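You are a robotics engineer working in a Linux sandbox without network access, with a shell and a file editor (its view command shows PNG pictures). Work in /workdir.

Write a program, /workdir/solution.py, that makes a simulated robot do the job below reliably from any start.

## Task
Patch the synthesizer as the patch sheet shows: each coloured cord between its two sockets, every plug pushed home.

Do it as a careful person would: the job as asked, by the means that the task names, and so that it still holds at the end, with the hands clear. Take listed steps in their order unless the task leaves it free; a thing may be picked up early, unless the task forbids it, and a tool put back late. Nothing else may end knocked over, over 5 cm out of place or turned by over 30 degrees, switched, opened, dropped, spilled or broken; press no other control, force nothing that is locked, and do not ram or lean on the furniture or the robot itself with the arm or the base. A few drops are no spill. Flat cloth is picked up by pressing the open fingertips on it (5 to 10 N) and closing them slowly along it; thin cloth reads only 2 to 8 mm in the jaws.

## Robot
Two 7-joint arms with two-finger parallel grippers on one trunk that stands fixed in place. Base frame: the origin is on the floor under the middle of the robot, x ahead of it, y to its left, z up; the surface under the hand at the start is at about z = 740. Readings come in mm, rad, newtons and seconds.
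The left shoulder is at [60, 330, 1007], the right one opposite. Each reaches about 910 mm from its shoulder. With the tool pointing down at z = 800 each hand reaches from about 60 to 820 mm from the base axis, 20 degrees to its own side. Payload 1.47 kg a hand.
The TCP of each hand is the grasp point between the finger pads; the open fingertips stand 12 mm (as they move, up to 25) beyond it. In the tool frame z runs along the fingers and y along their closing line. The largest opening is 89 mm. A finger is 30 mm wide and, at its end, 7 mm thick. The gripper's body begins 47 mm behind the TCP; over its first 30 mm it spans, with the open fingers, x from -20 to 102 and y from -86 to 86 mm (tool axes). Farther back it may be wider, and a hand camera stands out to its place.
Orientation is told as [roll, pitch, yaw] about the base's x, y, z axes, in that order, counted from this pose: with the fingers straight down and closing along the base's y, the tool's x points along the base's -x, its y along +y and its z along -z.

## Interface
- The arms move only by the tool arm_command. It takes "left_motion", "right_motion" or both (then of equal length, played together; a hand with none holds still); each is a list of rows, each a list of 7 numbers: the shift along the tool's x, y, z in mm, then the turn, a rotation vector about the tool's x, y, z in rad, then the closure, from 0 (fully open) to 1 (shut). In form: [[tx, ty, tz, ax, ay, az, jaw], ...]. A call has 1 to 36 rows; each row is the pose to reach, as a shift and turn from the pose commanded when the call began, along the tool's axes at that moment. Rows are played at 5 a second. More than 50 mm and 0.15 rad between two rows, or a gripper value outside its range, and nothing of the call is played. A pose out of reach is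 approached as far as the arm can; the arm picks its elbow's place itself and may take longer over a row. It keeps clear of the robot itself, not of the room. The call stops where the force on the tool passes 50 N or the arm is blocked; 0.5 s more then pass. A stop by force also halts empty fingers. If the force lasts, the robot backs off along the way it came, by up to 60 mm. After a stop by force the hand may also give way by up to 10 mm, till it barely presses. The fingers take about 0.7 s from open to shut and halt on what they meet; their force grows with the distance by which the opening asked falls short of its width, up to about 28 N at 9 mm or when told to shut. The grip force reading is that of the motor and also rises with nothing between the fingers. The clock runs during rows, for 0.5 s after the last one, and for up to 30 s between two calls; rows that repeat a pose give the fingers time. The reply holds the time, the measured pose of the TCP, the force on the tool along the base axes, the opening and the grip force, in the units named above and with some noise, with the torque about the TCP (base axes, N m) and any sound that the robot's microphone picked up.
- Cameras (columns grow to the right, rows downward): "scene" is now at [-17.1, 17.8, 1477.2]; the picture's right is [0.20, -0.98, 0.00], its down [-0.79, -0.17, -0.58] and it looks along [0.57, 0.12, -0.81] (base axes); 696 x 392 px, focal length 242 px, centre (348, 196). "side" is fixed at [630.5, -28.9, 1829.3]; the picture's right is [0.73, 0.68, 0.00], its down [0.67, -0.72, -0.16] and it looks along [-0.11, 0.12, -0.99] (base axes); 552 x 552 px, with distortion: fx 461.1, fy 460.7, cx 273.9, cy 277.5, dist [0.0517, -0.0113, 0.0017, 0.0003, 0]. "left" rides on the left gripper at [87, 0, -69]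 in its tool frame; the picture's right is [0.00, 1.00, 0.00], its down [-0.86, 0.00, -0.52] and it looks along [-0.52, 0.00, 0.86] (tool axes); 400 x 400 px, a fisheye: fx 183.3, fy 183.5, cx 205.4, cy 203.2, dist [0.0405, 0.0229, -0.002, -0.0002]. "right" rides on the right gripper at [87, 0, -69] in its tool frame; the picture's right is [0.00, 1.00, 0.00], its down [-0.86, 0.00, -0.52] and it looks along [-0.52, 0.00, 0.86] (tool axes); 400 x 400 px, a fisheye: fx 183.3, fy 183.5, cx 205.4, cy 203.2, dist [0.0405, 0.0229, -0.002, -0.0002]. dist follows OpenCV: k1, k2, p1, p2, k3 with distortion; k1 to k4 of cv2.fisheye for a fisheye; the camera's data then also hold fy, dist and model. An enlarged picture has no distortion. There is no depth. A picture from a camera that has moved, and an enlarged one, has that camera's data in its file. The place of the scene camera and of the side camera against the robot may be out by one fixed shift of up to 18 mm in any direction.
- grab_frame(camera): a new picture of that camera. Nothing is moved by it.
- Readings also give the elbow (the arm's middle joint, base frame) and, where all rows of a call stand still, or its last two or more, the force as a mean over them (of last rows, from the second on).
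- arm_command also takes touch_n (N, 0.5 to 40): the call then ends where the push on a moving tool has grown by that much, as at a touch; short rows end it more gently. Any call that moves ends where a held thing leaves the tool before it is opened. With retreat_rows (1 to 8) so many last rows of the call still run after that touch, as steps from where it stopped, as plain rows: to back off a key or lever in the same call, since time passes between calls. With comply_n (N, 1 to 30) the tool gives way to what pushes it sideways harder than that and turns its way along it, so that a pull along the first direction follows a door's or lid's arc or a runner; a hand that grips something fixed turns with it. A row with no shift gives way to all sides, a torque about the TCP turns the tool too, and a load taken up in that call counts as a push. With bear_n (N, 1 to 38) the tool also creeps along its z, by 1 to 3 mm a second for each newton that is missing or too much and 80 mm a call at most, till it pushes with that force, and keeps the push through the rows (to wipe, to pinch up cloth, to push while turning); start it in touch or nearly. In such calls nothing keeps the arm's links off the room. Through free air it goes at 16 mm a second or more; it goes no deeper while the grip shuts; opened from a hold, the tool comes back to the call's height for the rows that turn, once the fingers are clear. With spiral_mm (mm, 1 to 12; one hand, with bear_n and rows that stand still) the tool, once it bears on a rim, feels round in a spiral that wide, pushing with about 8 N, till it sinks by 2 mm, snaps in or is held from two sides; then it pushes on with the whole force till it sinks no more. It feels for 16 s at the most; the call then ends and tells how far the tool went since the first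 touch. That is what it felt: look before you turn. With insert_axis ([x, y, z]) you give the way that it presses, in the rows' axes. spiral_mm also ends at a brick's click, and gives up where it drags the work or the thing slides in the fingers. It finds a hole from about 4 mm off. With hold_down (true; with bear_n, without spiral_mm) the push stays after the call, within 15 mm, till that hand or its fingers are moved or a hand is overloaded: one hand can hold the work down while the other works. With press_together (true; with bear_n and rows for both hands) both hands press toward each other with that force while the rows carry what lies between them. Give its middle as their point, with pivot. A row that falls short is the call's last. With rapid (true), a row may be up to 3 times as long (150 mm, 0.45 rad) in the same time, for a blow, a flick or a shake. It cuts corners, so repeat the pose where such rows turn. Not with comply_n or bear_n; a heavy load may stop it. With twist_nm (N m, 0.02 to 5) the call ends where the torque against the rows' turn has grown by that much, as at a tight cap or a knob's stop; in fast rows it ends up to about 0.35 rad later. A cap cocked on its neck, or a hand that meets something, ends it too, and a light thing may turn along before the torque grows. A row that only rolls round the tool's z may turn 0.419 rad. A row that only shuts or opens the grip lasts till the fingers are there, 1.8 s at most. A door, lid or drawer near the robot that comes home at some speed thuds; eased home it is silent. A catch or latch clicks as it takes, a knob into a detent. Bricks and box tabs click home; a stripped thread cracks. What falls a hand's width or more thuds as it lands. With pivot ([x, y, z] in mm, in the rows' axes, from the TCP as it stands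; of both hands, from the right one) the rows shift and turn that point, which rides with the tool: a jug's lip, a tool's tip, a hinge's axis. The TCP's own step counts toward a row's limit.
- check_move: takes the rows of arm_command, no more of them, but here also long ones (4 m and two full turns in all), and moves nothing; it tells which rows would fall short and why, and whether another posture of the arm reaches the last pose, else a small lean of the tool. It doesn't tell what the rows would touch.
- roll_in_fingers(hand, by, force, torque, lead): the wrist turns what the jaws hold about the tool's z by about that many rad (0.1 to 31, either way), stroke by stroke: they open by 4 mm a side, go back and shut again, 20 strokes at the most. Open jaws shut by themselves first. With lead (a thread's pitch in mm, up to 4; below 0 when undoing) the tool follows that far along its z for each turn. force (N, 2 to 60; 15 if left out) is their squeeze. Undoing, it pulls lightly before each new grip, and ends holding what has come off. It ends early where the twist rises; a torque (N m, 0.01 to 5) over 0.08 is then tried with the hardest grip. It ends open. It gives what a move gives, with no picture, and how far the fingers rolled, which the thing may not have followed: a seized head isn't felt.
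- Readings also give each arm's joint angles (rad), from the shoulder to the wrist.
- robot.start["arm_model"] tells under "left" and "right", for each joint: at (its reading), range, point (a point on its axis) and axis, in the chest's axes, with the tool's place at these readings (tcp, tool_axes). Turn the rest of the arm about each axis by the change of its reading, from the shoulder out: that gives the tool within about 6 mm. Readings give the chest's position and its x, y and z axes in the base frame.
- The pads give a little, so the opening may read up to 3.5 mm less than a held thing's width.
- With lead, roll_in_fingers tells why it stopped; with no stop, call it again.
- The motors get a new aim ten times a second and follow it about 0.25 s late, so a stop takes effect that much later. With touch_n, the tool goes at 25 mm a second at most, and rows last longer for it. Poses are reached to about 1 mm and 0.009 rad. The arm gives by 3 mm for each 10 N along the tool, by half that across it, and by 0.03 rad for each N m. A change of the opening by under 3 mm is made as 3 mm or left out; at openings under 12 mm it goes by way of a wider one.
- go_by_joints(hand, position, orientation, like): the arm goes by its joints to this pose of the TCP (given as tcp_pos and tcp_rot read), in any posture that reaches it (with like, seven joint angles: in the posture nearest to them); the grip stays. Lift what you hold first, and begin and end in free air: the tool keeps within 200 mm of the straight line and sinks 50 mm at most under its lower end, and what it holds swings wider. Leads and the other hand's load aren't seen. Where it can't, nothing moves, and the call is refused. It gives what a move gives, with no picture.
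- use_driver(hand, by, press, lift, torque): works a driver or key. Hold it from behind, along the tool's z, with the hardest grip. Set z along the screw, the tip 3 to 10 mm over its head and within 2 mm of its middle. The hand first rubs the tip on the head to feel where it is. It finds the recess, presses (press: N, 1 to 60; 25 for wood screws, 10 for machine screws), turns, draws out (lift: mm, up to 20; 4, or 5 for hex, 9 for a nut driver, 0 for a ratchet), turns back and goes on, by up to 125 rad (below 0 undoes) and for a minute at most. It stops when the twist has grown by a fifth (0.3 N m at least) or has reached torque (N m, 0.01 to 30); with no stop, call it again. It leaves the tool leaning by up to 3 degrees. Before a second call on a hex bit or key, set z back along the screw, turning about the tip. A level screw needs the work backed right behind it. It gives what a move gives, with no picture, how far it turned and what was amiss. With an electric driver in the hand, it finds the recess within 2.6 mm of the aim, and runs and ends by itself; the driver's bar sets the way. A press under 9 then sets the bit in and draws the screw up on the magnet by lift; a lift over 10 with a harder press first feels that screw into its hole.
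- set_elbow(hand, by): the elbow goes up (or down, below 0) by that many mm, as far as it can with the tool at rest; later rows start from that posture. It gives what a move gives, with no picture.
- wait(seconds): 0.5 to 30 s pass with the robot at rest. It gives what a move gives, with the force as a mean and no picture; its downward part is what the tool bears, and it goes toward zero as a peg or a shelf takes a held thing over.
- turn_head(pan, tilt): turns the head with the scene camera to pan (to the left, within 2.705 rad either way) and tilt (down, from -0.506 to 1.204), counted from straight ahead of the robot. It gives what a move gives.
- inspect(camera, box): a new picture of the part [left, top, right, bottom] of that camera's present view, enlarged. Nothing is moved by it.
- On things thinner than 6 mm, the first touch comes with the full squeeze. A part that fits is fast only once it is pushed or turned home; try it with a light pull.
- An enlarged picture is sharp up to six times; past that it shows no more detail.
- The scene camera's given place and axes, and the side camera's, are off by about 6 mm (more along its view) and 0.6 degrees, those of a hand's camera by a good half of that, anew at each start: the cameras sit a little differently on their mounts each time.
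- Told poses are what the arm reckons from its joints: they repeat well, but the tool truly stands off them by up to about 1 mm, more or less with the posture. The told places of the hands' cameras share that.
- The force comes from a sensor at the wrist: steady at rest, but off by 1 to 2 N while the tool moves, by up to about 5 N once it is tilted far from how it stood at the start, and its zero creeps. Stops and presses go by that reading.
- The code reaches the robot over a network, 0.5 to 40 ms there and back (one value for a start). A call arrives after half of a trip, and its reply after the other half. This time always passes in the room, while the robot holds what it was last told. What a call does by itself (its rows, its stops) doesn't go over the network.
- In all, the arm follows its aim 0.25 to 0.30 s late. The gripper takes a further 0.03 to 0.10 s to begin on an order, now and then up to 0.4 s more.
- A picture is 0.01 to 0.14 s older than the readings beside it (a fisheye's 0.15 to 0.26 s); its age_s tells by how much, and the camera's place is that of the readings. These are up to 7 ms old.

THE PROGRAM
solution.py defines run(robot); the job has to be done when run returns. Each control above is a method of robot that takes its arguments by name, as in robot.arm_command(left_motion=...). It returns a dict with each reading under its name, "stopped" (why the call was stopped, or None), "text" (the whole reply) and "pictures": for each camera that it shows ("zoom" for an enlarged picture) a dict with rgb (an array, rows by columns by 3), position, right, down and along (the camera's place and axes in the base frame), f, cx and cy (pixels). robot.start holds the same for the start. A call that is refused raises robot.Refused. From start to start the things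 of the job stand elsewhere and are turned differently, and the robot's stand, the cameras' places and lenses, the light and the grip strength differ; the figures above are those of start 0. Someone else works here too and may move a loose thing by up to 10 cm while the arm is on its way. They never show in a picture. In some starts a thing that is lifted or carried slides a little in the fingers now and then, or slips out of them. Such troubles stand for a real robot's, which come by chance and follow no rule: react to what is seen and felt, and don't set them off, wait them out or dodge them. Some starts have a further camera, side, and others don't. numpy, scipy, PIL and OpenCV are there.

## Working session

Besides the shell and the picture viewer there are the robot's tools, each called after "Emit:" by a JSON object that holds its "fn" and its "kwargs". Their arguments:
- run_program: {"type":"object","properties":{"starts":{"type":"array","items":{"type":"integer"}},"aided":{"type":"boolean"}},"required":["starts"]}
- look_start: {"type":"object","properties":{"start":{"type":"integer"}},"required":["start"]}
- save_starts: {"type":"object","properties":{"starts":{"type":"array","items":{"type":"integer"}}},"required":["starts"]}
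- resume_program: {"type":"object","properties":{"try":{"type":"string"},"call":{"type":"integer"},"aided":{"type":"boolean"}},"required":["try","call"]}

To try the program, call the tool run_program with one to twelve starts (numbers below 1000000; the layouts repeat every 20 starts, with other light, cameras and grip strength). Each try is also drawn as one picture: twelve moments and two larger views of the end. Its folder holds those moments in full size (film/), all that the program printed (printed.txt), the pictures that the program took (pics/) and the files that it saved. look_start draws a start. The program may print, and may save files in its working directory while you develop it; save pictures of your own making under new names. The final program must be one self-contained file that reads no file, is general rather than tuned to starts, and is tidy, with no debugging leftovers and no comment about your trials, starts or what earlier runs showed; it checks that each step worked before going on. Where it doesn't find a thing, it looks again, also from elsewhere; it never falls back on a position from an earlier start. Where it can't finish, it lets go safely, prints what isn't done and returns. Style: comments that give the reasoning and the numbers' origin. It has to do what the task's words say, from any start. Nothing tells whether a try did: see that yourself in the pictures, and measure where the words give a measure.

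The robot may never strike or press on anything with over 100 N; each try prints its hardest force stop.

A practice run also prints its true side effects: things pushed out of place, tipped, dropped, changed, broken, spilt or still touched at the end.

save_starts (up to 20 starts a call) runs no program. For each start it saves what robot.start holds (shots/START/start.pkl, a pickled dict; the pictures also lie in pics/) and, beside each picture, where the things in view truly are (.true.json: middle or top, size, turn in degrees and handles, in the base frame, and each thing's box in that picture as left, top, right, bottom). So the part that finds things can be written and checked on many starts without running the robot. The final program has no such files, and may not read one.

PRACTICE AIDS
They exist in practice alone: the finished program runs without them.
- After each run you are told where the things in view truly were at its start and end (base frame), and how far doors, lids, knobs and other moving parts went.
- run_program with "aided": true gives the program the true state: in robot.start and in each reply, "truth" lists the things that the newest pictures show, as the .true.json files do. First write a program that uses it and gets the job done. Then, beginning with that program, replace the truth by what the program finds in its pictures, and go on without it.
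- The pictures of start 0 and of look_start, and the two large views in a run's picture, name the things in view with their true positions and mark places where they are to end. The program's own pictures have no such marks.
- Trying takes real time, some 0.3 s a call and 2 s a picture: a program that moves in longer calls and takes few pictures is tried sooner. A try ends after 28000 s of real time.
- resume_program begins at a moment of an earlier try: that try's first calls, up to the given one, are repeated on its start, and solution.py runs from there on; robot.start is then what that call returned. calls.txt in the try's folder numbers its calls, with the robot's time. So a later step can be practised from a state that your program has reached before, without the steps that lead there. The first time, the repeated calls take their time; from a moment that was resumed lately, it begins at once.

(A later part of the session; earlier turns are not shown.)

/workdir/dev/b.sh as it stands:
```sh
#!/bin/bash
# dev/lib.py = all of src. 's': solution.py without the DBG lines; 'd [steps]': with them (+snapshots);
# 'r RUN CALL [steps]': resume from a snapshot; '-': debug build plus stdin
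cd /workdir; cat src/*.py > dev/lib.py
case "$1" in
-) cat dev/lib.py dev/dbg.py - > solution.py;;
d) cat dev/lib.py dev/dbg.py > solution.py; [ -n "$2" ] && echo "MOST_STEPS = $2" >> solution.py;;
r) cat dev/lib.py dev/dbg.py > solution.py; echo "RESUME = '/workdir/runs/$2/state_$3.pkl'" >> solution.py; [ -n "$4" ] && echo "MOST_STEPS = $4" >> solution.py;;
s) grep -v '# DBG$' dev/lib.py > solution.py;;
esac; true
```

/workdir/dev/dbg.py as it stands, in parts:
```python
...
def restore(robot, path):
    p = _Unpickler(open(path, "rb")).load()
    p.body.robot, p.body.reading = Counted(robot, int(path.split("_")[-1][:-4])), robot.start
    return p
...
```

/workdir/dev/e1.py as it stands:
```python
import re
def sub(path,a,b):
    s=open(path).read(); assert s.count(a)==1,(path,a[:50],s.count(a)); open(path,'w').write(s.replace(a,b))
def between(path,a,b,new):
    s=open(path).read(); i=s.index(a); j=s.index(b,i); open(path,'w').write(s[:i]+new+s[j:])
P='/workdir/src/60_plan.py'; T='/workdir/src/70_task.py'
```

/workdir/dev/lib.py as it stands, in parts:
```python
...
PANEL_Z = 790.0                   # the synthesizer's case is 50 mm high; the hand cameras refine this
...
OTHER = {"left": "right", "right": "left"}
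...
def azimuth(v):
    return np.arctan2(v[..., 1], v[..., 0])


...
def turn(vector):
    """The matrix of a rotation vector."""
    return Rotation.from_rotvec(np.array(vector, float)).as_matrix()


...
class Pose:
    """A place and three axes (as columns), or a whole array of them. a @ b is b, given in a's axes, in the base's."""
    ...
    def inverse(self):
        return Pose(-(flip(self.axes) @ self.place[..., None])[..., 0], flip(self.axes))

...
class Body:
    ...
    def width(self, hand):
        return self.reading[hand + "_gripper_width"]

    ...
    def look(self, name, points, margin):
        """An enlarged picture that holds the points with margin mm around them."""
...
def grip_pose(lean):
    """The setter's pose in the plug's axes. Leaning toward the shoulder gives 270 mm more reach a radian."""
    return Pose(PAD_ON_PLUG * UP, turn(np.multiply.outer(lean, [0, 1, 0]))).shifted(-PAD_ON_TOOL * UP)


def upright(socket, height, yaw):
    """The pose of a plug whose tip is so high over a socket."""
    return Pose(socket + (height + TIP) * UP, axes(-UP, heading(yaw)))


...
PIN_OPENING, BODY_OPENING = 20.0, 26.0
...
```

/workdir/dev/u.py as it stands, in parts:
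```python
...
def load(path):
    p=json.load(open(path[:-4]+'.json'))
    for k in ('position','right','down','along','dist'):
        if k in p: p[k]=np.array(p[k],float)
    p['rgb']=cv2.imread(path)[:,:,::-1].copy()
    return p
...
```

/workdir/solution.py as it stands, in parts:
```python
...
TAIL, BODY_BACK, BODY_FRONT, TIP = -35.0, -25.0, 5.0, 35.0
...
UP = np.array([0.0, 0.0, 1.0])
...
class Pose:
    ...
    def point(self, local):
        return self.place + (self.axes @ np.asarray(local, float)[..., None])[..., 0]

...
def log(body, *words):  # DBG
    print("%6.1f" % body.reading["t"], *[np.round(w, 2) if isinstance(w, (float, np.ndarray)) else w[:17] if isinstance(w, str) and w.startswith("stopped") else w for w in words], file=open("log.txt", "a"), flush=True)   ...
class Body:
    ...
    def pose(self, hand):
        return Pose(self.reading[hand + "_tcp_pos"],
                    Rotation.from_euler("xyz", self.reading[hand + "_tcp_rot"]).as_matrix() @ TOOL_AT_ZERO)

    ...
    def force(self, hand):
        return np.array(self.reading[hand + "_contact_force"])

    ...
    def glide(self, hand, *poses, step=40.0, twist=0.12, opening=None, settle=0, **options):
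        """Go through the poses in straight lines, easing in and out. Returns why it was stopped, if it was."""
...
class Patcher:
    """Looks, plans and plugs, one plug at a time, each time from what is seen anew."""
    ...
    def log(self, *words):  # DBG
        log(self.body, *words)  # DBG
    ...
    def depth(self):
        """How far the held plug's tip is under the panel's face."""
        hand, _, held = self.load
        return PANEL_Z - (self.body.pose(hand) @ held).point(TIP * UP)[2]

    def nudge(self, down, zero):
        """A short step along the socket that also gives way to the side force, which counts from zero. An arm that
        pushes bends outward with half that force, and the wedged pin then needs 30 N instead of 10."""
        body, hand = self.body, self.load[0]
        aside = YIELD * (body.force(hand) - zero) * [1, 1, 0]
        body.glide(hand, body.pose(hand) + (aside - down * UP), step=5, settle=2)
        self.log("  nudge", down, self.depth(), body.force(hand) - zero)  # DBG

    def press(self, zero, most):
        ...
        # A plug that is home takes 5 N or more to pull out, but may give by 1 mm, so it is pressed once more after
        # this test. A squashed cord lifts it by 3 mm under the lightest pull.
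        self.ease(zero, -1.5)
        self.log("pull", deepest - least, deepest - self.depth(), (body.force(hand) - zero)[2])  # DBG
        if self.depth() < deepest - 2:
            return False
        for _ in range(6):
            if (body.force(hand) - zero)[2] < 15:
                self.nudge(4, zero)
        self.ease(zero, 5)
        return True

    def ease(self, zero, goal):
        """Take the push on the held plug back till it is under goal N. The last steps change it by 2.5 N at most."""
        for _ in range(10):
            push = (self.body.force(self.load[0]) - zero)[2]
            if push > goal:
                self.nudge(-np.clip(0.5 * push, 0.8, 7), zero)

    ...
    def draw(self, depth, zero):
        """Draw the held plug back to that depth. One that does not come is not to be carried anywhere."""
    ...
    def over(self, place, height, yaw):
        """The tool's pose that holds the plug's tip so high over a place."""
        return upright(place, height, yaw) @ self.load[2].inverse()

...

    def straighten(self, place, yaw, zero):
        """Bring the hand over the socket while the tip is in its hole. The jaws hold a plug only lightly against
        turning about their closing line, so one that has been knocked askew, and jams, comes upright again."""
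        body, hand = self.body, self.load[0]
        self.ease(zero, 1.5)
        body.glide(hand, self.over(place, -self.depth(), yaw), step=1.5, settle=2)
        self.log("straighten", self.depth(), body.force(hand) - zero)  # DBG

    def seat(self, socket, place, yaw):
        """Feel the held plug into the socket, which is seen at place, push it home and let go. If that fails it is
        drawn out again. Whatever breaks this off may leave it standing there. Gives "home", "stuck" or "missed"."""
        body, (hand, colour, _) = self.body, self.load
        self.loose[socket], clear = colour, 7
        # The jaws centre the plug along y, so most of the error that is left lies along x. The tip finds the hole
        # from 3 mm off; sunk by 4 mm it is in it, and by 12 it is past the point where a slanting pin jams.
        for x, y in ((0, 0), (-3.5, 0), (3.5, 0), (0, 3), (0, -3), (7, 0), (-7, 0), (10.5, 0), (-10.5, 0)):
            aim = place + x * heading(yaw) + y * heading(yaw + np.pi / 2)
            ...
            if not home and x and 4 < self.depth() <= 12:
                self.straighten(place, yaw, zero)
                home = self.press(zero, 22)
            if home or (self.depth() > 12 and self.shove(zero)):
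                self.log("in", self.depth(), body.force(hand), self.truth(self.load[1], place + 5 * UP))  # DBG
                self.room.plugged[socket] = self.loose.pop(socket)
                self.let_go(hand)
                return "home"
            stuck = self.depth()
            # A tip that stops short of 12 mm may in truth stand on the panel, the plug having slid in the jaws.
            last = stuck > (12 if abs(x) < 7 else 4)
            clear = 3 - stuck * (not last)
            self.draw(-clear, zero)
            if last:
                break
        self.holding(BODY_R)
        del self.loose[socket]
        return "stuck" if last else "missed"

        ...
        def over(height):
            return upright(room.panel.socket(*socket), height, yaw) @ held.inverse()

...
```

View /workdir/dev/a.png

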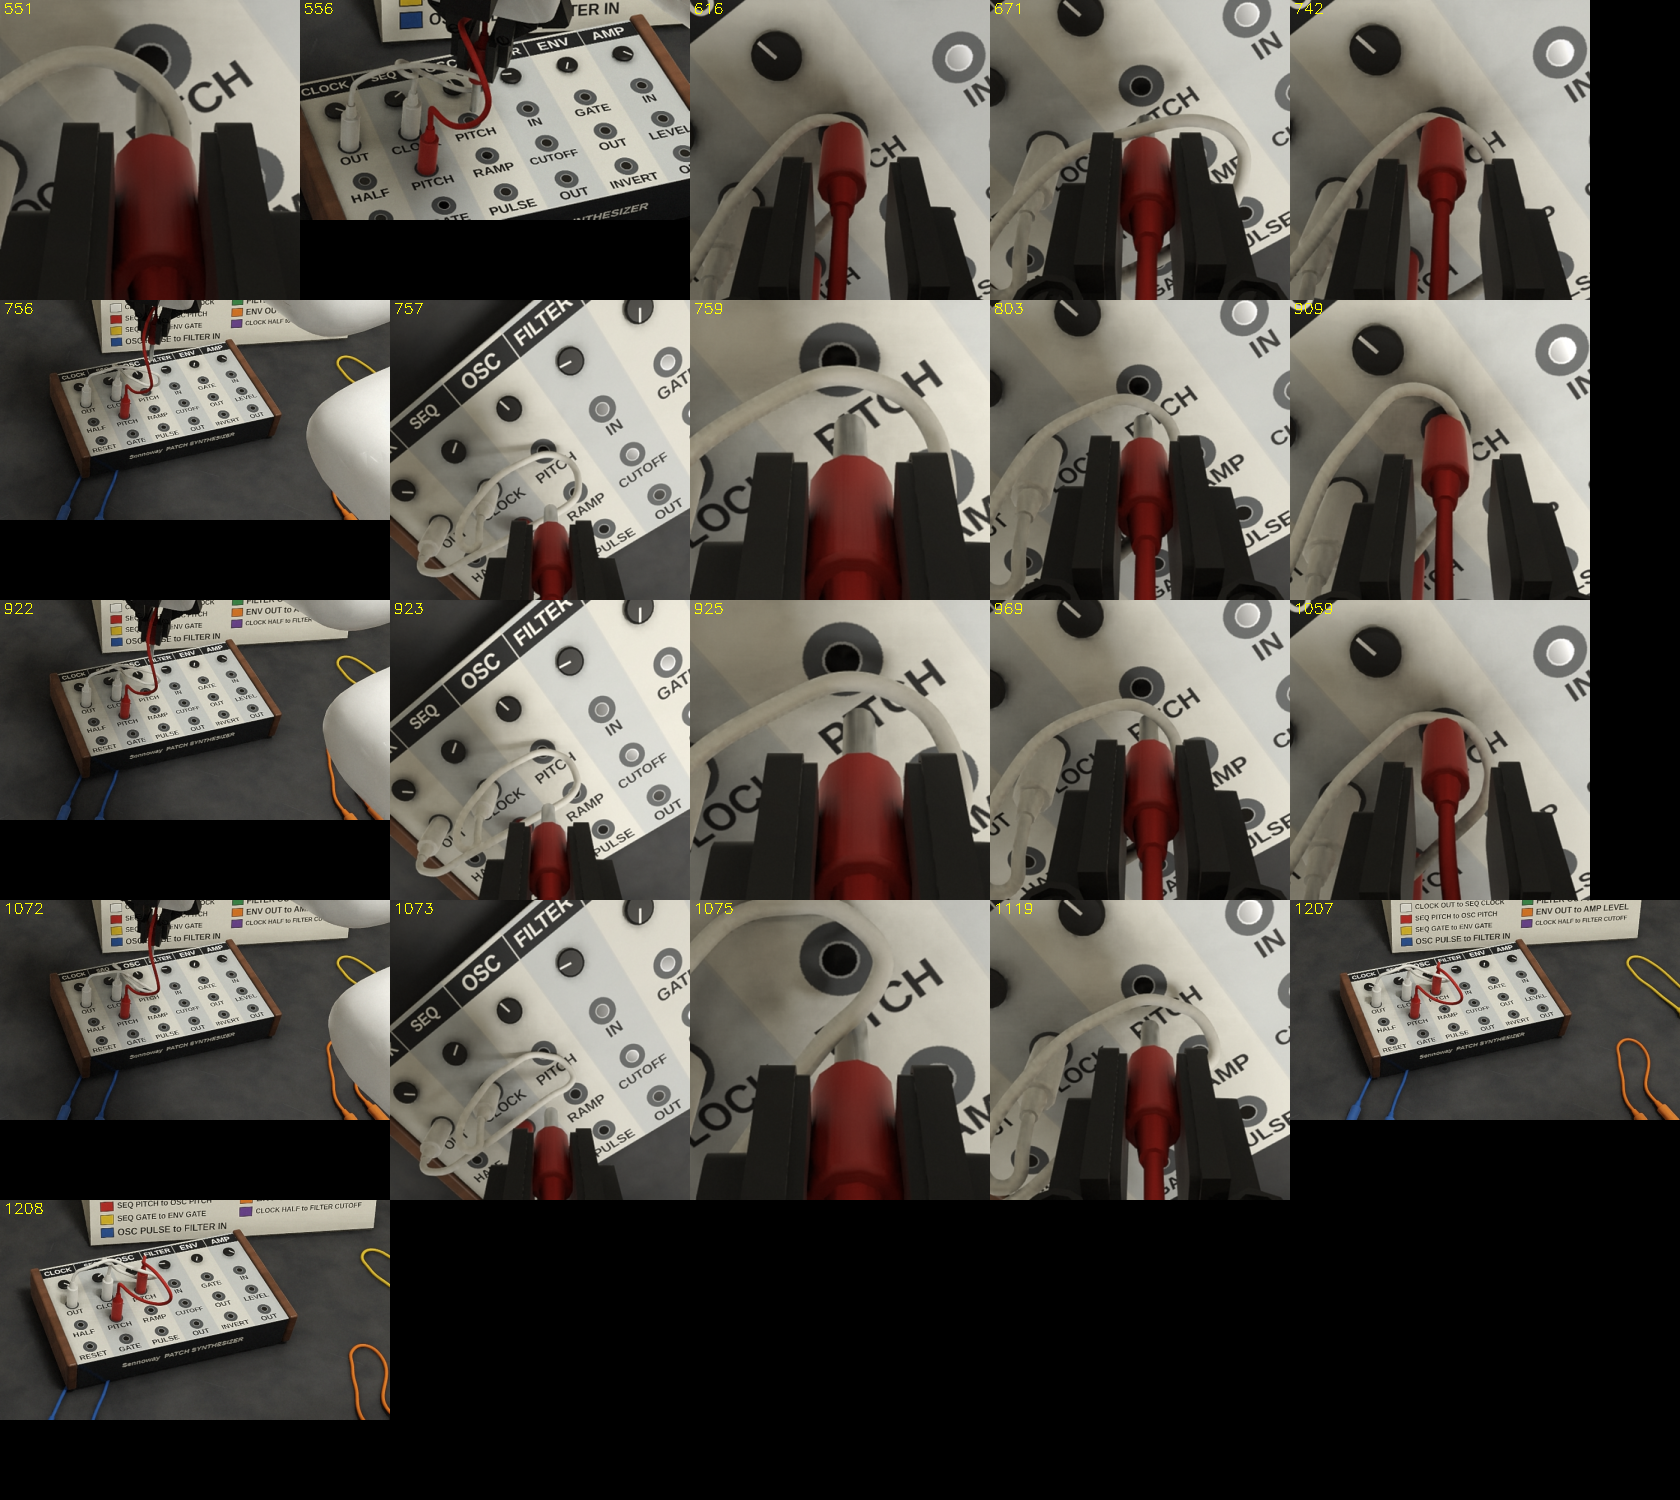

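```bash
cd /workdir && cat > /tmp/ed4.py <<'E'
exec(open('/workdir/dev/e1.py').read())
between(T,'    def straighten(self','    def seat(self, socket','''    def straighten(self, place, yaw, zero):
        """Bring the hand over the socket while the tip is in its hole. 4 N at the tip turn a plug in the jaws, so one
        that has been knocked askew comes upright again. The second move makes up for the arm's give."""
        body, hand = self.body, self.load[0]
        self.ease(zero, 1.5)
        for _ in range(2):
            body.glide(hand, self.over(place, -self.depth(), yaw), step=1.5, settle=2, touch_n=8)
            self.log("straighten", self.depth(), body.force(hand) - zero, (body.pose(hand).place - self.over(place, -self.depth(), yaw).place) @ body.pose(hand).axes)  # DBG

''')
sub(T,'''            stuck = self.depth()
            # A tip that stops''','''            stuck = self.depth()
            if stuck > 12:  # it comes out with a jerk, which throws the hand 5 mm aside with the tip still in the hole
                hole = (body.pose(hand) @ self.load[2]).point(TIP * UP) + stuck * UP
                self.draw(8, zero)
                body.glide(hand, body.pose(hand) + (self.depth() - 6) * UP, step=2, touch_n=3)
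                self.log("back in", self.depth(), (body.pose(hand).place - self.over(hole, -self.depth(), yaw).place) @ body.pose(hand).axes)  # DBG
                self.straighten(hole, yaw, zero)
            # A tip that stops''')
sub(T,'''                self.nudge(4, zero)
        self.ease(zero, 5)
''','''                self.nudge(4, zero)
        self.ease(zero, 2)
''')
E
python3 /tmp/ed4.py && cat > dev/x_draw.py <<'E'

# experiment: the first two attempts are broken off short of home, so that the plug has to be drawn out
MOST_STEPS = 1
_press, _seat = Patcher.press, Patcher.seat
def press(self, zero, most):
    if self.tries > 2:
        return _press(self, zero, most)
    body, hand = self.body, self.load[0]
    for _ in range(12):
        push = (body.force(hand) - zero)[2]
        if self.depth() < 22.5 and push < (7 if self.depth() < 8 else most - 2):
            self.nudge(4 if self.depth() < 18 else 2.5, zero)
    self.ease(zero, 5)
    return False
def seat(self, *a):
    self.tries = getattr(self, "tries", 0) + 1
    return _seat(self, *a)
Patcher.press, Patcher.seat = press, seat
Patcher.brush = lambda *a: None
E
dev/b.sh - < dev/x_draw.py; python3 -c "import ast;ast.parse(open('solution.py').read())"
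```

```text
(no output)
```

Emit:
{"fn": "run_program", "kwargs": {"starts": [139,74,98,61,68,64]}}

```text
start 139: the program ran to its end; ended at 272 s after 168 calls; force stops 0; side effects: none; picture: runs/056_start139/film.png
truly, at the start (base frame, mm): white patch cord middle [761.0, -357.0, 743.0]; white patch plug middle [658.0, -342.0, 747.0], turned -87.0 degrees; white patch plug middle [659.0, -381.0, 747.0], turned -87.0 degrees; red patch cord middle [602.0, 94.0, 743.0]; red patch plug middle [505.0, 132.0, 747.0], turned -100.0 degrees; red patch plug middle [498.0, 93.0, 747.0], turned -100.0 degrees; yellow patch cord middle [793.0, -482.0, 743.0]; yellow patch plug middle [693.0, -510.0, 747.0], turned -64.0 degrees; yellow patch plug middle [711.0, -545.0, 747.0], turned -64.0 degrees; blue patch cord middle [596.0, -47.0, 743.0]; blue patch plug middle [508.0, 8.0, 747.0], turned -109.0 degrees; blue patch plug middle [492.0, -28.0, 747.0], turned -113.0 degrees; green patch cord middle [608.0, 325.0, 743.0]; green patch plug middle [505.0, 343.0, 747.0], turned -88.0 degrees; green patch plug middle [506.0, 303.0, 747.0], turned -88.0 degrees; orange patch cord middle [607.0, -399.0, 743.0]
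truly, at the end (base frame, mm): white patch cord middle [610.0, -55.0, 804.0]; white patch plug middle [479.0, -109.0, 747.0], turned -71.0 degrees; white patch plug middle [699.0, -71.0, 801.0], turned 143.0 degrees; red patch cord middle [602.0, 95.0, 743.0]; red patch plug middle [505.0, 132.0, 747.0], turned -100.0 degrees; red patch plug middle [498.0, 94.0, 747.0], turned -96.0 degrees; yellow patch cord middle [793.0, -482.0, 743.0]; yellow patch plug middle [693.0, -510.0, 747.0], turned -64.0 degrees; yellow patch plug middle [711.0, -545.0, 747.0], turned -64.0 degrees; blue patch cord middle [597.0, -42.0, 743.0]; blue patch plug middle [508.0, 13.0, 747.0], turned -107.0 degrees; blue patch plug middle [492.0, -28.0, 747.0], turned -109.0 degrees; green patch cord middle [608.0, 325.0, 743.0]; green patch plug middle [505.0, 343.0, 747.0], turned -88.0 degrees; green patch plug middle [506.0, 303.0, 747.0], turned -88.0 degrees; orange patch cord middle [585.0, -398.0, 743.0]
Trying again: the white plug does not come out
Not patched: white, red, orange, yellow, green, blue, purple

start 74: the program ran to its end; ended at 262 s after 167 calls; force stops 0; side effects: none; picture: runs/056_start74/film.png
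truly, at the start (base frame, mm): white patch cord middle [841.0, -217.0, 743.0]; white patch plug middle [740.0, -189.0, 747.0], turned -94.0 degrees; white patch plug middle [737.0, -228.0, 747.0], turned -95.0 degrees; red patch cord middle [752.0, 314.0, 743.0]; red patch plug middle [649.0, 332.0, 747.0], turned -88.0 degrees; red patch plug middle [650.0, 292.0, 747.0], turned -89.0 degrees; yellow patch cord middle [747.0, -327.0, 743.0]; yellow patch plug middle [648.0, -359.0, 747.0], turned -61.0 degrees; yellow patch plug middle [668.0, -394.0, 747.0], turned -61.0 degrees; blue patch cord middle [692.0, 238.0, 743.0]; blue patch plug middle [587.0, 252.0, 747.0], turned -78.0 degrees; blue patch plug middle [595.0, 213.0, 747.0], turned -78.0 degrees; green patch cord middle [820.0, 486.0, 743.0]; green patch plug middle [716.0, 488.0, 747.0], turned -80.0 degrees; green patch plug middle [723.0, 449.0, 747.0], turned -80.0 degrees; orange patch cord middle [671.0, -214.0, 743.0]
truly, at the end (base frame, mm): white patch cord middle [576.0, 130.0, 805.0]; white patch plug middle [461.0, 75.0, 747.0], turned -58.0 degrees; white patch plug middle [642.0, 81.0, 795.0], turned 95.0 degrees; red patch cord middle [752.0, 314.0, 743.0]; red patch plug middle [649.0, 332.0, 747.0], turned -88.0 degrees; red patch plug middle [650.0, 292.0, 747.0], turned -89.0 degrees; yellow patch cord middle [747.0, -327.0, 743.0]; yellow patch plug middle [648.0, -359.0, 747.0], turned -61.0 degrees; yellow patch plug middle [668.0, -394.0, 747.0], turned -61.0 degrees; blue patch cord middle [692.0, 238.0, 743.0]; blue patch plug middle [587.0, 252.0, 747.0], turned -78.0 degrees; blue patch plug middle [595.0, 213.0, 747.0], turned -78.0 degrees; green patch cord middle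 [820.0, 486.0, 743.0]; green patch plug middle [716.0, 488.0, 747.0], turned -80.0 degrees; green patch plug middle [723.0, 449.0, 747.0], turned -80.0 degrees; orange patch cord middle [641.0, -201.0, 743.0]
Not patched: white, red, orange, yellow, green, blue, purple

start 98: the program ran to its end; ended at 285 s after 187 calls; force stops 0; side effects: none; picture: runs/056_start98/film.png
truly, at the start (base frame, mm): white patch cord middle [725.0, -266.0, 743.0]; white patch plug middle [624.0, -240.0, 747.0], turned -93.0 degrees; white patch plug middle [622.0, -280.0, 747.0], turned -93.0 degrees; red patch cord middle [743.0, 265.0, 743.0]; red patch plug middle [640.0, 282.0, 747.0], turned -88.0 degrees; red patch plug middle [641.0, 242.0, 747.0], turned -88.0 degrees; yellow patch cord middle [551.0, -350.0, 743.0]; yellow patch plug middle [453.0, -314.0, 747.0], turned -100.0 degrees; yellow patch plug middle [447.0, -353.0, 747.0], turned -100.0 degrees; blue patch cord middle [635.0, 225.0, 743.0]; blue patch plug middle [535.0, 193.0, 747.0], turned -61.0 degrees; blue patch plug middle [555.0, 158.0, 747.0], turned -61.0 degrees; green patch cord middle [769.0, 443.0, 743.0]; green patch plug middle [664.0, 447.0, 747.0], turned -80.0 degrees; green patch plug middle [671.0, 407.0, 747.0], turned -80.0 degrees; orange patch cord middle [575.0, -277.0, 743.0]
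truly, at the end (base frame, mm): white patch cord middle [629.0, 115.0, 781.0]; white patch plug middle [501.0, 93.0, 747.0], turned -70.0 degrees; white patch plug middle [671.0, 65.0, 795.0], turned 96.0 degrees; red patch cord middle [743.0, 265.0, 743.0]; red patch plug middle [640.0, 282.0, 747.0], turned -88.0 degrees; red patch plug middle [641.0, 242.0, 747.0], turned -88.0 degrees; yellow patch cord middle [551.0, -350.0, 743.0]; yellow patch plug middle [453.0, -314.0, 747.0], turned -100.0 degrees; yellow patch plug middle [447.0, -353.0, 747.0], turned -100.0 degrees; blue patch cord middle [635.0, 225.0, 743.0]; blue patch plug middle [535.0, 193.0, 747.0], turned -61.0 degrees; blue patch plug middle [555.0, 158.0, 747.0], turned -61.0 degrees; green patch cord middle [769.0, 443.0, 743.0]; green patch plug middle [664.0, 447.0, 747.0], turned -80.0 degrees; green patch plug middle [671.0, 407.0, 747.0], turned -80.0 degrees; orange patch cord middle [522.0, -265.0, 743.0]
Not patched: white, red, orange, yellow, green, blue, purple

start 61: the program ran to its end; ended at 229 s after 149 calls; force stops 0; side effects: none; picture: runs/056_start61/film.png
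truly, at the start (base frame, mm): white patch cord middle [508.0, -161.0, 743.0]; white patch plug middle [424.0, -96.0, 747.0], turned -101.0 degrees; white patch plug middle [417.0, -135.0, 747.0], turned -101.0 degrees; red patch cord middle [533.0, 328.0, 743.0]; red patch plug middle [433.0, 301.0, 747.0], turned -63.0 degrees; red patch plug middle [451.0, 265.0, 747.0], turned -63.0 degrees; yellow patch cord middle [684.0, -439.0, 743.0]; yellow patch plug middle [580.0, -424.0, 747.0], turned -87.0 degrees; yellow patch plug middle [582.0, -464.0, 747.0], turned -88.0 degrees; blue patch cord middle [512.0, 139.0, 743.0]; blue patch plug middle [409.0, 159.0, 747.0], turned -90.0 degrees; blue patch plug middle [409.0, 119.0, 747.0], turned -90.0 degrees; green patch cord middle [697.0, 505.0, 743.0]; green patch plug middle [598.0, 470.0, 747.0], turned -59.0 degrees; green patch plug middle [619.0, 435.0, 747.0], turned -59.0 degrees; orange patch cord middle [530.0, -365.0, 743.0]
truly, at the end (base frame, mm): white patch cord middle [573.0, 109.0, 792.0]; white patch plug middle [444.0, 134.0, 747.0], turned -76.0 degrees; white patch plug middle [602.0, 34.0, 795.0], turned 93.0 degrees; red patch cord middle [533.0, 328.0, 743.0]; red patch plug middle [433.0, 301.0, 747.0], turned -63.0 degrees; red patch plug middle [451.0, 265.0, 747.0], turned -63.0 degrees; yellow patch cord middle [684.0, -439.0, 743.0]; yellow patch plug middle [580.0, -424.0, 747.0], turned -87.0 degrees; yellow patch plug middle [582.0, -464.0, 747.0], turned -88.0 degrees; blue patch cord middle [513.0, 139.0, 743.0]; blue patch plug middle [409.0, 159.0, 747.0], turned -90.0 degrees; blue patch plug middle [411.0, 117.0, 747.0], turned -90.0 degrees; green patch cord middle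 [697.0, 505.0, 743.0]; green patch plug middle [598.0, 470.0, 747.0], turned -59.0 degrees; green patch plug middle [619.0, 435.0, 747.0], turned -59.0 degrees; orange patch cord middle [530.0, -365.0, 743.0]
Not patched: white, red, orange, yellow, green, blue, purple

start 68: the program ran to its end; ended at 259 s after 167 calls; force stops 0; side effects: none; picture: runs/056_start68/film.png
truly, at the start (base frame, mm): white patch cord middle [617.0, -249.0, 743.0]; white patch plug middle [523.0, -293.0, 747.0], turned -53.0 degrees; white patch plug middle [546.0, -325.0, 747.0], turned -54.0 degrees; red patch cord middle [804.0, 197.0, 743.0]; red patch plug middle [703.0, 224.0, 747.0], turned -93.0 degrees; red patch plug middle [701.0, 184.0, 747.0], turned -94.0 degrees; yellow patch cord middle [810.0, -484.0, 743.0]; yellow patch plug middle [716.0, -438.0, 747.0], turned -105.0 degrees; yellow patch plug middle [706.0, -476.0, 747.0], turned -105.0 degrees; blue patch cord middle [681.0, 92.0, 743.0]; blue patch plug middle [602.0, 161.0, 747.0], turned -120.0 degrees; blue patch plug middle [582.0, 127.0, 747.0], turned -120.0 degrees; green patch cord middle [616.0, 400.0, 743.0]; green patch plug middle [512.0, 411.0, 747.0], turned -84.0 degrees; green patch plug middle [516.0, 371.0, 747.0], turned -84.0 degrees; orange patch cord middle [692.0, -417.0, 743.0]
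truly, at the end (base frame, mm): white patch cord middle [558.0, 35.0, 794.0]; white patch plug middle [634.0, 34.0, 795.0], turned 133.0 degrees; white patch plug middle [519.0, 155.0, 747.0], turned -171.0 degrees; red patch cord middle [804.0, 197.0, 743.0]; red patch plug middle [703.0, 224.0, 747.0], turned -93.0 degrees; red patch plug middle [701.0, 184.0, 747.0], turned -94.0 degrees; yellow patch cord middle [810.0, -484.0, 743.0]; yellow patch plug middle [716.0, -438.0, 747.0], turned -105.0 degrees; yellow patch plug middle [706.0, -476.0, 747.0], turned -105.0 degrees; blue patch cord middle [681.0, 92.0, 743.0]; blue patch plug middle [602.0, 161.0, 747.0], turned -120.0 degrees; blue patch plug middle [582.0, 127.0, 747.0], turned -120.0 degrees; green patch cord middle [616.0, 400.0, 743.0]; green patch plug middle [512.0, 411.0, 747.0], turned -84.0 degrees; green patch plug middle [516.0, 371.0, 747.0], turned -84.0 degrees; orange patch cord middle [692.0, -417.0, 743.0]
Not patched: white, red, orange, yellow, green, blue, purple

start 64: the program ran to its end; ended at 253 s after 157 calls; force stops 0; side effects: none; picture: runs/056_start64/film.png
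truly, at the start (base frame, mm): white patch cord middle [636.0, -229.0, 743.0]; white patch plug middle [539.0, -190.0, 747.0], turned -100.0 degrees; white patch plug middle [531.0, -230.0, 747.0], turned -101.0 degrees; red patch cord middle [610.0, 316.0, 743.0]; red patch plug middle [506.0, 325.0, 747.0], turned -84.0 degrees; red patch plug middle [511.0, 284.0, 747.0], turned -83.0 degrees; yellow patch cord middle [637.0, -467.0, 743.0]; yellow patch plug middle [563.0, -394.0, 747.0], turned -124.0 degrees; yellow patch plug middle [541.0, -427.0, 747.0], turned -124.0 degrees; blue patch cord middle [487.0, 123.0, 743.0]; blue patch plug middle [402.0, 125.0, 747.0], turned -106.0 degrees; blue patch plug middle [391.0, 87.0, 747.0], turned -106.0 degrees; green patch cord middle [502.0, 393.0, 743.0]; green patch plug middle [399.0, 412.0, 747.0], turned -89.0 degrees; green patch plug middle [400.0, 372.0, 747.0], turned -89.0 degrees; orange patch cord middle [711.0, -338.0, 743.0]
truly, at the end (base frame, mm): white patch cord middle [497.0, 101.0, 804.0]; white patch plug middle [378.0, 40.0, 747.0], turned -63.0 degrees; white patch plug middle [578.0, 74.0, 795.0], turned 133.0 degrees; red patch cord middle [610.0, 316.0, 743.0]; red patch plug middle [506.0, 325.0, 747.0], turned -84.0 degrees; red patch plug middle [511.0, 284.0, 747.0], turned -83.0 degrees; yellow patch cord middle [637.0, -467.0, 743.0]; yellow patch plug middle [563.0, -394.0, 747.0], turned -124.0 degrees; yellow patch plug middle [541.0, -427.0, 747.0], turned -124.0 degrees; blue patch cord middle [486.0, 126.0, 743.0]; blue patch plug middle [398.0, 139.0, 747.0], turned -111.0 degrees; blue patch plug middle [391.0, 87.0, 747.0], turned -105.0 degrees; green patch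 cord middle [502.0, 393.0, 743.0]; green patch plug middle [399.0, 412.0, 747.0], turned -89.0 degrees; green patch plug middle [400.0, 372.0, 747.0], turned -89.0 degrees; orange patch cord middle [711.0, -338.0, 743.0]
Not patched: white, red, orange, yellow, green, blue, purple
```

```bash
cd /workdir; for s in 139 74 98 61 68 64; do echo == $s; grep -E 'feel|straighten|shove|AGAIN| in |TROUBLE|pull' runs/056_start$s/log.txt | cut -c1-110; done; awk '$1>120' runs/056_start139/log.txt | cut -c1-120 | tail -75
```

```text
== 139
  53.0 down stopped in row 7  [ 0.03 -0.58  0.3 ] [-0.4 -0.4  1. ]
 131.2 feel 0 0 None 9.22 [ 1.3  2.  -0.3]
 152.7 shove 7.6 20.67 18.5 [-0.5 -1.5  0. ]
 180.9 back in 6.07 [2.29 0.36 0.89]
 182.3 straighten 5.29 [ 2.9 -0.7  0.3] [0.59 0.59 0.2 ]
 183.4 straighten 5.27 [ 3.6 -1.2 -0.2] [0.12 0.44 0.09]
 186.9 AGAIN stuck
 190.6 feel 0 0 None 9.8 [ 0.5 -0.4 -0.5]
 213.8 shove 7.6 20.64 19.2 [ 0.1 -0.2  0.9]
 258.1 TROUBLE the white plug does not come out
== 74
  49.3 down stopped in row 7  [0.53 0.39 4.1 ] [-0.3  0.   0.8]
  52.3 down stopped in row 7  [-0.56  0.47  3.9 ] [-0.4 -0.2  1.3]
  55.2 down stopped in row 7  [ 0.22 -0.1   3.6 ] [0.1 0.3 1.1]
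 135.5 feel 0 0 None 9.86 [-0.9 -0.1  1.1]
 153.4 shove 8.0 25.06 19.6 [ 2.1  0.2 -0.2]
 164.6 back in 7.35 [ 0.58 -0.1   0.08]
 165.7 straighten 6.7 [ 1.6 -3.5 -0.7] [ 0.09 -0.27  0.01]
 166.9 straighten 6.42 [ 2.  -2.8 -0.9] [-0.03 -0.46 -0.01]
 170.4 AGAIN stuck
 174.9 feel 0 0 None 10.3 [ 1.3 -0.1  0.9]
 192.7 shove 7.6 26.05 20.1 [-0.1  0.4 -0.2]
 204.4 back in 6.03 [ 1.2  -0.47  0.11]
 205.6 straighten 5.73 [ 1.8 -2.8 -0.3] [ 0.8  -0.59 -0.02]
 206.7 straighten 5.52 [ 2.3 -2.7 -1.2] [-0.39 -0.13  0.01]
 210.2 AGAIN stuck
 220.8 feel 0 0 None 10.03 [-0.2  0.2 -0.1]
 242.0 pull 30.53 -0.09 -2.3
 250.4 in 30.7 [ 3.2 -1.2  0.7] None
== 98
  47.8 down stopped in row 7  [ 0.91 -0.64  2.33] [-0.4  0.3  0.6]
  50.8 down stopped in row 7  [1.19 0.35 2.63] [-0.2  0.1  0.6]
  54.0 down stopped in row 7  [ 0.13 -0.53  2.53] [-0.3  0.1  0.5]
  65.3 down stopped in row 7  [0.71 0.46 0.63] [-0.5  0.1  0.2]
 133.0 feel 0 0 stopped in row 8  2.9 [0.5 0.1 0.8]
 141.9 feel -3.5 0 stopped in row 6  4.51 [0.2 0.9 0.2]
 161.1 shove 7.6 19.99 22.2 [3.1 0.7 0.3]
 182.6 back in 6.23 [ 1.44 -0.27  0.37]
 183.9 straighten 6.1 [ 2.2 -3.5 -0.6] [ 1.03 -0.52  0.21]
 185.1 straighten 5.97 [ 2.  -3.1 -0.6] [-0.29 -0.38 -0.05]
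 188.7 AGAIN stuck
 191.9 feel 0 0 stopped in row 8  1.88 [ 0.7  0.4 -0.2]
 212.4 shove 7.6 25.18 19.7 [2.1 1.  0.4]
 224.1 back in 5.93 [ 2.02 -0.67  0.49]
 225.4 straighten 6.18 [ 2.  -3.6  0.7] [ 0.56 -0.27  0.1 ]
 226.6 straighten 6.18 [ 1.8 -3.5  0.6] [-0.49  0.16 -0.05]
 230.2 AGAIN stuck
 241.1 feel 0 0 stopped in row 10 9.58 [ 2.   0.6 -1. ]
 263.9 pull 29.78 -0.28 -2.3
 273.6 in 30.11 [ 3.6 -1.2  1.1] None
== 61
  50.1 down stopped in row 7  [ 0.88  0.51 -0.5 ] [-0.1  0.2  0.4]
 109.1 feel 0 0 None 9.46 [ 1.1 -0.2  0.1]
 124.9 shove 7.6 23.09 19.9 [0.9 0.  0.4]
 135.3 back in 6.09 [ 0.86 -0.78  0.01]
 136.5 straighten 5.78 [ 1.6 -1.8 -0.4] [0.41 0.   0.02]
 137.7 straighten 5.6 [ 2.5 -1.7 -1.1] [0.63 0.02 0.  ]
 141.2 AGAIN stuck
 145.0 feel 0 0 None 9.4 [ 2.3 -0.7  0.8]
 162.1 shove 7.6 24.47 19.7 [ 0.1 -0.2  1.2]
 173.7 back in 5.86 [-1.    0.15  0.03]
 174.9 straighten 5.7 [ 0.6 -0.2  0.3] [-0.03 -0.33 -0.  ]
 176.0 straighten 5.8 [ 1.  -0.3  0.1] [-0.03 -0.33 -0.  ]
 179.6 AGAIN stuck
 190.1 feel 0 0 None 9.7 [ 0.7 -0.2  0.1]
 209.1 pull 30.64 0.04 -1.9
 216.4 in 30.57 [ 3.5 -2.5 -0.4] None
== 68
  48.7 down stopped in row 7  [-0.27  0.01  0.1 ] [-0.1 -0.2  0.3]
 119.8 feel 0 0 stopped in row 8  2.73 [ 0.1  0.2 -0.6]
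 127.3 feel -3.5 0 stopped in row 4  1.83 [ 0.7 -0.3  0.2]
 147.6 shove 7.7 24.4 21.4 [0.6 0.2 1. ]
 159.1 back in 6.9 [0.18 0.62 0.  ]
 160.3 straighten 6.1 [ 0.7  0.8 -2. ] [-0.34  0.06  0.01]
 161.4 straighten 6.01 [-0.1 -0.2 -1.4] [ 0.08  0.34 -0.01]
 165.0 AGAIN stuck
 168.1 feel 0 0 stopped in row 7  0.51 [-0.9  0.   0.5]
 186.1 shove 7.7 22.71 19.9 [-1.1  0.4  1.5]
 197.3 back in 6.79 [1.53 0.14 0.04]
 198.7 straighten 6.73 [ 3.8 -1.4  0.2] [0.24 0.4  0.  ]
 199.9 straighten 6.64 [ 3.2 -0.7  0.2] [-0.12  0.   -0.  ]
 204.2 AGAIN stuck
 214.1 feel 0 0 stopped in row 7  0.33 [-0.6  0.2 -0.1]
 237.8 pull 29.68 0.05 -1.8
 247.3 in 29.71 [ 2.3 -1.5  1.2] None
== 64
  53.2 down stopped in row 7  [-0.4   0.19  0.62] [0.3 0.2 0.3]
 130.4 feel 0 0 stopped in row 7  0.88 [0.  0.  0.6]
 137.9 feel -3.5 0 None 9.28 [2.4 0.1 0.3]
 155.1 shove 7.6 24.08 21.5 [0.4 0.  0.2]
 165.0 back in 6.64 [2.69 0.93 0.11]
 166.3 straighten 6.3 [ 3.5 -1.7 -0.2] [0.02 0.3  0.  ]
 167.5 straighten 6.21 [ 3.5 -1.4 -0.6] [-0.11 -0.08 -0.  ]
 170.8 AGAIN stuck
 174.4 feel 0 0 None 9.81 [-0.1  0.5  1.8]
 191.9 shove 7.6 24.79 19.1 [-0.3 -1.3  2.3]
 201.8 back in 7.32 [1.28 0.4  0.16]
 203.0 straighten 6.44 [ 3.1 -1.6 -0.8] [0.46 0.48 0.02]
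 204.1 straighten 6.36 [ 3.  -2.5 -0.5] [-0.47 -0.03  0.01]
 207.4 AGAIN stuck
 217.9 feel 0 0 None 9.27 [-0.2 -1.7  0.9]
 236.0 pull 30.07 0.0 -1.6
 241.8 in 30.12 [ 2.8 -1.4  2.2] None
 163.1   nudge 2.5 20.4 [-1.9  1.5 20.6]
 164.3   nudge 2.5 26.38 [ 0.5 -1.  17.7]
 165.6   nudge -7.0 26.45 [ 4.1 -2.9  9.7]
 167.0   nudge -4.85 26.42 [ 2.9 -2.5  5.6]
 168.2   nudge -2.8 26.48 [ 1.6 -1.3  3.1]
 172.9 regrip 13.6 0.3
 174.0   nudge -4 26.48 [ 2.5 -1.8 -4.7]
 175.2   nudge -4 26.43 [  0.2   0.2 -14. ]
 176.3   nudge -4 26.43 [  2.3  -2.1 -17.9]
 177.5   nudge -4 24.17 [  0.8  -0.9 -16.6]
 178.7   nudge -4 21.98 [  1.5  -1.5 -16.7]
 180.0 stop left None [694.5 -70.6 852.1] [ 1.58 -1.57 15.5 ] [ 0.3 -0.2 -0.8]   [ 0.51  0.91  0.12  1.11 -0.22  0.83  0
 180.0   nudge -4 2.35 [-0.2 -0.2 -0.2]
 180.9 back in 6.07 [2.29 0.36 0.89]
 182.3 straighten 5.29 [ 2.9 -0.7  0.3] [0.59 0.59 0.2 ]
 183.4 straighten 5.27 [ 3.6 -1.2 -0.2] [0.12 0.44 0.09]
 184.6   nudge -4 2.45 [-0.5 -0.3 -0.3]
 185.8   nudge -4 -1.34 [-0.1 -0.3 -0.3]
 186.9   nudge -4 -5.64 [-0.2  0.1 -0.2]
 186.9 AGAIN stuck
 188.1 aligned [ 0.3  0.  -0.9] None
 190.6 feel 0 0 None 9.8 [ 0.5 -0.4 -0.5]
 191.8   nudge 4 11.0 [-0.9  0.7  3.6]
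 193.0   nudge 4 12.0 [-0.9  1.2  6.3]
 194.1   nudge 4 15.99 [-0.7  0.6  6.5]
 195.3   nudge 4 18.67 [0.4 0.2 7.4]
 196.4   nudge 2.5 18.69 [-2.4  1.6 10.6]
 197.6   nudge 2.5 18.97 [-2.2  2.1 11.9]
 198.8   nudge 2.5 19.12 [-0.9  0.8 13.2]
 199.9   nudge 2.5 19.42 [-1.7  1.5 15.7]
 201.1   nudge 2.5 19.76 [-1.6  0.9 18.2]
 202.2   nudge 2.5 20.16 [-2.5  1.7 20.4]
 203.6   nudge -7.0 20.13 [ 3.4 -1.7 12.1]
 205.0   nudge -6.05 20.17 [ 6.1 -4.1  5.6]
 206.1   nudge -2.8 20.16 [ 2.2 -1.   4. ]
 213.8 shove 7.6 20.64 19.2 [ 0.1 -0.2  0.9]
 215.0   nudge 2.5 20.64 [-1.1  0.6  4.4]
 216.2   nudge 2.5 20.64 [-0.6  0.1  6.3]
 217.3   nudge 2.5 20.61 [-1.8  1.2  8.6]
 218.5   nudge 2.5 20.61 [-3.   1.7 10.7]
 219.6   nudge 2.5 20.64 [-0.7  0.5 12.5]
 220.8   nudge 2.5 20.62 [-1.2  0.8 14.7]
 221.9   nudge 2.5 20.6 [-3.2  2.3 18.1]
 223.1   nudge 2.5 20.64 [-1.3  0.7 19.3]
 224.3   nudge 2.5 20.79 [-1.9  1.2 21.8]
 225.4   nudge 2.5 27.01 [ 0.4 -0.6 16.8]
 226.8   nudge -7.0 27.78 [ 3.6 -3.3  9. ]
 227.9   nudge -4.5 27.86 [ 4.3 -3.4  5.7]
 229.1   nudge -2.85 27.85 [0.  0.  4.5]
 233.8 regrip 13.6 0.3
 235.0   nudge -4 27.9 [-0.8 -1.3 -7.4]
 236.2   nudge -4 27.81 [  1.9  -0.9 -14.6]
 237.3   nudge -4 27.74 [  2.5  -1.1 -17.5]
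 238.5   nudge -4 27.38 [  2.7  -1.9 -17.6]
 239.6   nudge -4 26.42 [  0.8  -0.4 -17.1]
 240.8   nudge -4 26.34 [  2.4  -1.  -17.7]
 241.9   nudge -4 26.17 [  2.1  -1.4 -17.6]
 243.1   nudge -4 26.02 [  3.3  -1.4 -18.1]
 244.8 stop left None [691.  -68.4 828.6] [-0.36  0.29 -3.8 ] [-0.2  1.1 -6. ]  row 3 (left hand): the arm was blocked; 
 244.8   nudge -4 25.84 [-0.5  1.1 -5.1]
 245.9   nudge -4 25.82 [ 3.5 -2.2 -9.2]
 247.1   nudge -4 25.77 [  3.1  -1.6 -12.4]
 248.3   nudge -4 25.71 [  3.3  -1.7 -15.9]
 249.4   nudge -4 25.55 [  0.6  -1.6 -16.5]
 250.6   nudge -4 25.57 [  2.9  -2.2 -17.1]
 251.7   nudge -4 25.49 [  2.9  -2.5 -16.9]
 252.9   nudge -4 25.22 [  2.6  -2.  -16.8]
 254.6 stop left None [691.5 -69.  829.5] [-0.51  0.3  -3.9 ] [-1.1  1.9 -6. ]  row 3 (left hand): the arm was blocked; 
 254.6   nudge -4 25.16 [-1.4  1.9 -5.1]
 255.7   nudge -4 25.14 [  2.7  -1.5 -10.4]
 256.9   nudge -4 25.06 [  2.7  -1.5 -14.2]
 258.1   nudge -4 24.98 [  2.6  -1.9 -16.5]
 258.1 TROUBLE the white plug does not come out
 271.1 ---- call 166
 271.1 track 0.88 0.0
```

```bash
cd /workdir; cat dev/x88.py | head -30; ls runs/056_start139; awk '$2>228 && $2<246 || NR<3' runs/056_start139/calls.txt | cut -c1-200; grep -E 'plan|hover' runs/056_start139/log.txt
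```

```text
def setup(robot):
    p = restore(robot, '/workdir/runs/043_start68/state_22.pkl')
    b, p.loose = p.body, {}
    hand = min(HANDS, key=lambda h: abs(b.width(h) - 13.7))
    b.opening = {hand: 0.0, OTHER[hand]: BODY_OPENING}
    tool = b.pose(hand)
    yaw = azimuth(-tool.y) - np.pi / 2
    lean = np.arcsin(tool.z @ heading(yaw))
    place = (tool @ grip_pose(lean).inverse()).point(TIP * UP) * [1, 1, 0] + PANEL_Z * UP
    p.load = hand, COLOUR, tool.inverse() @ upright(place, 7, yaw)
    p.log("setup", hand, place, yaw, lean, (tool @ grip_pose(lean).inverse()).point(TIP * UP))
    return p, hand, place, yaw
def tell(p, place, what):
    r = p.body.robot.inspect(camera="scene", box=[250, 120, 450, 260])
    things = [t for t in r.get("truth") or [] if t["name"] == COLOUR + " patch plug"]
    t = min(things, key=lambda t: np.linalg.norm(t["centre"] - place), default=None)
    p.log("TRUE", what, t and t["centre"])
COLOUR = "red"
calls.txt
film
film.png
log.txt
pics
printed.txt
solution.py
state_166.pkl
state_23.pkl
1 3.4 s go_by_joints
2 7.0 s go_by_joints
138 229.1 s arm_command
139 230.9 s arm_command
140 230.9 s inspect
141 232.9 s arm_command
142 233.8 s arm_command
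143 235.0 s arm_command
144 236.2 s arm_command
145 237.3 s arm_command
146 238.5 s arm_command
147 239.6 s arm_command
148 240.8 s arm_command
149 241.9 s arm_command
150 243.1 s arm_command
151 244.8 s arm_command
152 245.9 s arm_command
  48.0 plan (0, 1) c16.5 [ 0.  0. -1.] [ 500.   75. 1020.] -120.0 2.69 0.3 -20.0 30.0 tw 0.0
 125.1 hover 13.6 [ 0.3  0.  -0.5] [ 0.5   0.88  0.14  1.07 -0.22  0.91  0.33]
```

```bash
cd /workdir && cat > dev/x_twist.py <<'E'

def run(robot):
    p = restore(robot, '/workdir/runs/056_start139/state_23.pkl')
    b, hand = p.body, "left"
    b.opening = {hand: 0.0, OTHER[hand]: BODY_OPENING}
    tool = b.pose(hand); yaw = azimuth(-tool.y) - np.pi / 2
    place = (tool @ grip_pose(0.3).inverse()).point(TIP * UP) * [1, 1, 0] + PANEL_Z * UP
    p.load = hand, "white", tool.inverse() @ upright(place, -27.85, yaw)
    zero = b.force(hand); p.log("start", b.width(hand), zero, place, yaw)
    for _ in range(5):
        p.nudge(-4, zero)
    for a in (0.1, -0.2, 0.2, -0.2, 0.2, -0.2):
        if p.depth() < 10: break
        plug = b.pose(hand) @ p.load[2]
        b.glide(hand, (plug @ Pose(0 * UP, turn(a * UP)) @ p.load[2].inverse()) + 1 * UP, settle=2)
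        p.log("twist", a, p.depth(), b.force(hand) - zero, b.reading[hand + "_moment"], b.reading["stopped"])
    b.look("scene", place, 150)
E
dev/b.sh - < dev/x_twist.py
```

```text
(no output)
```

Emit:
{"fn": "resume_program", "kwargs": {"try": "056_start139", "call": 142}}

```text
start 139: the program ran to its end; ended at 248 s after 12 calls; force stops 0; side effects: pat white lead b is still touched; picture: runs/057_start139/film.png
truly, at the start (base frame, mm): white patch cord middle [761.0, -357.0, 743.0]; white patch plug middle [658.0, -342.0, 747.0], turned -87.0 degrees; white patch plug middle [659.0, -381.0, 747.0], turned -87.0 degrees; red patch cord middle [602.0, 94.0, 743.0]; red patch plug middle [505.0, 132.0, 747.0], turned -100.0 degrees; red patch plug middle [498.0, 93.0, 747.0], turned -100.0 degrees; yellow patch cord middle [793.0, -482.0, 743.0]; yellow patch plug middle [693.0, -510.0, 747.0], turned -64.0 degrees; yellow patch plug middle [711.0, -545.0, 747.0], turned -64.0 degrees; blue patch cord middle [596.0, -47.0, 743.0]; blue patch plug middle [508.0, 8.0, 747.0], turned -109.0 degrees; blue patch plug middle [492.0, -28.0, 747.0], turned -113.0 degrees; green patch cord middle [608.0, 325.0, 743.0]; green patch plug middle [505.0, 343.0, 747.0], turned -88.0 degrees; green patch plug middle [506.0, 303.0, 747.0], turned -88.0 degrees; orange patch cord middle [607.0, -399.0, 743.0]
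truly, at the end (base frame, mm): white patch cord middle [618.0, -63.0, 814.0]; white patch plug middle [484.0, -111.0, 747.0], turned -77.0 degrees; white patch plug middle [702.0, -73.0, 824.0], turned 146.0 degrees; red patch cord middle [602.0, 95.0, 743.0]; red patch plug middle [505.0, 132.0, 747.0], turned -100.0 degrees; red patch plug middle [498.0, 94.0, 747.0], turned -96.0 degrees; yellow patch cord middle [793.0, -482.0, 743.0]; yellow patch plug middle [693.0, -510.0, 747.0], turned -64.0 degrees; yellow patch plug middle [711.0, -545.0, 747.0], turned -64.0 degrees; blue patch cord middle [597.0, -42.0, 743.0]; blue patch plug middle [508.0, 13.0, 747.0], turned -107.0 degrees; blue patch plug middle [492.0, -28.0, 747.0], turned -109.0 degrees; green patch cord middle [608.0, 325.0, 743.0]; green patch plug middle [505.0, 343.0, 747.0], turned -88.0 degrees; green patch plug middle [506.0, 303.0, 747.0], turned -88.0 degrees; orange patch cord middle [585.0, -398.0, 743.0]
```

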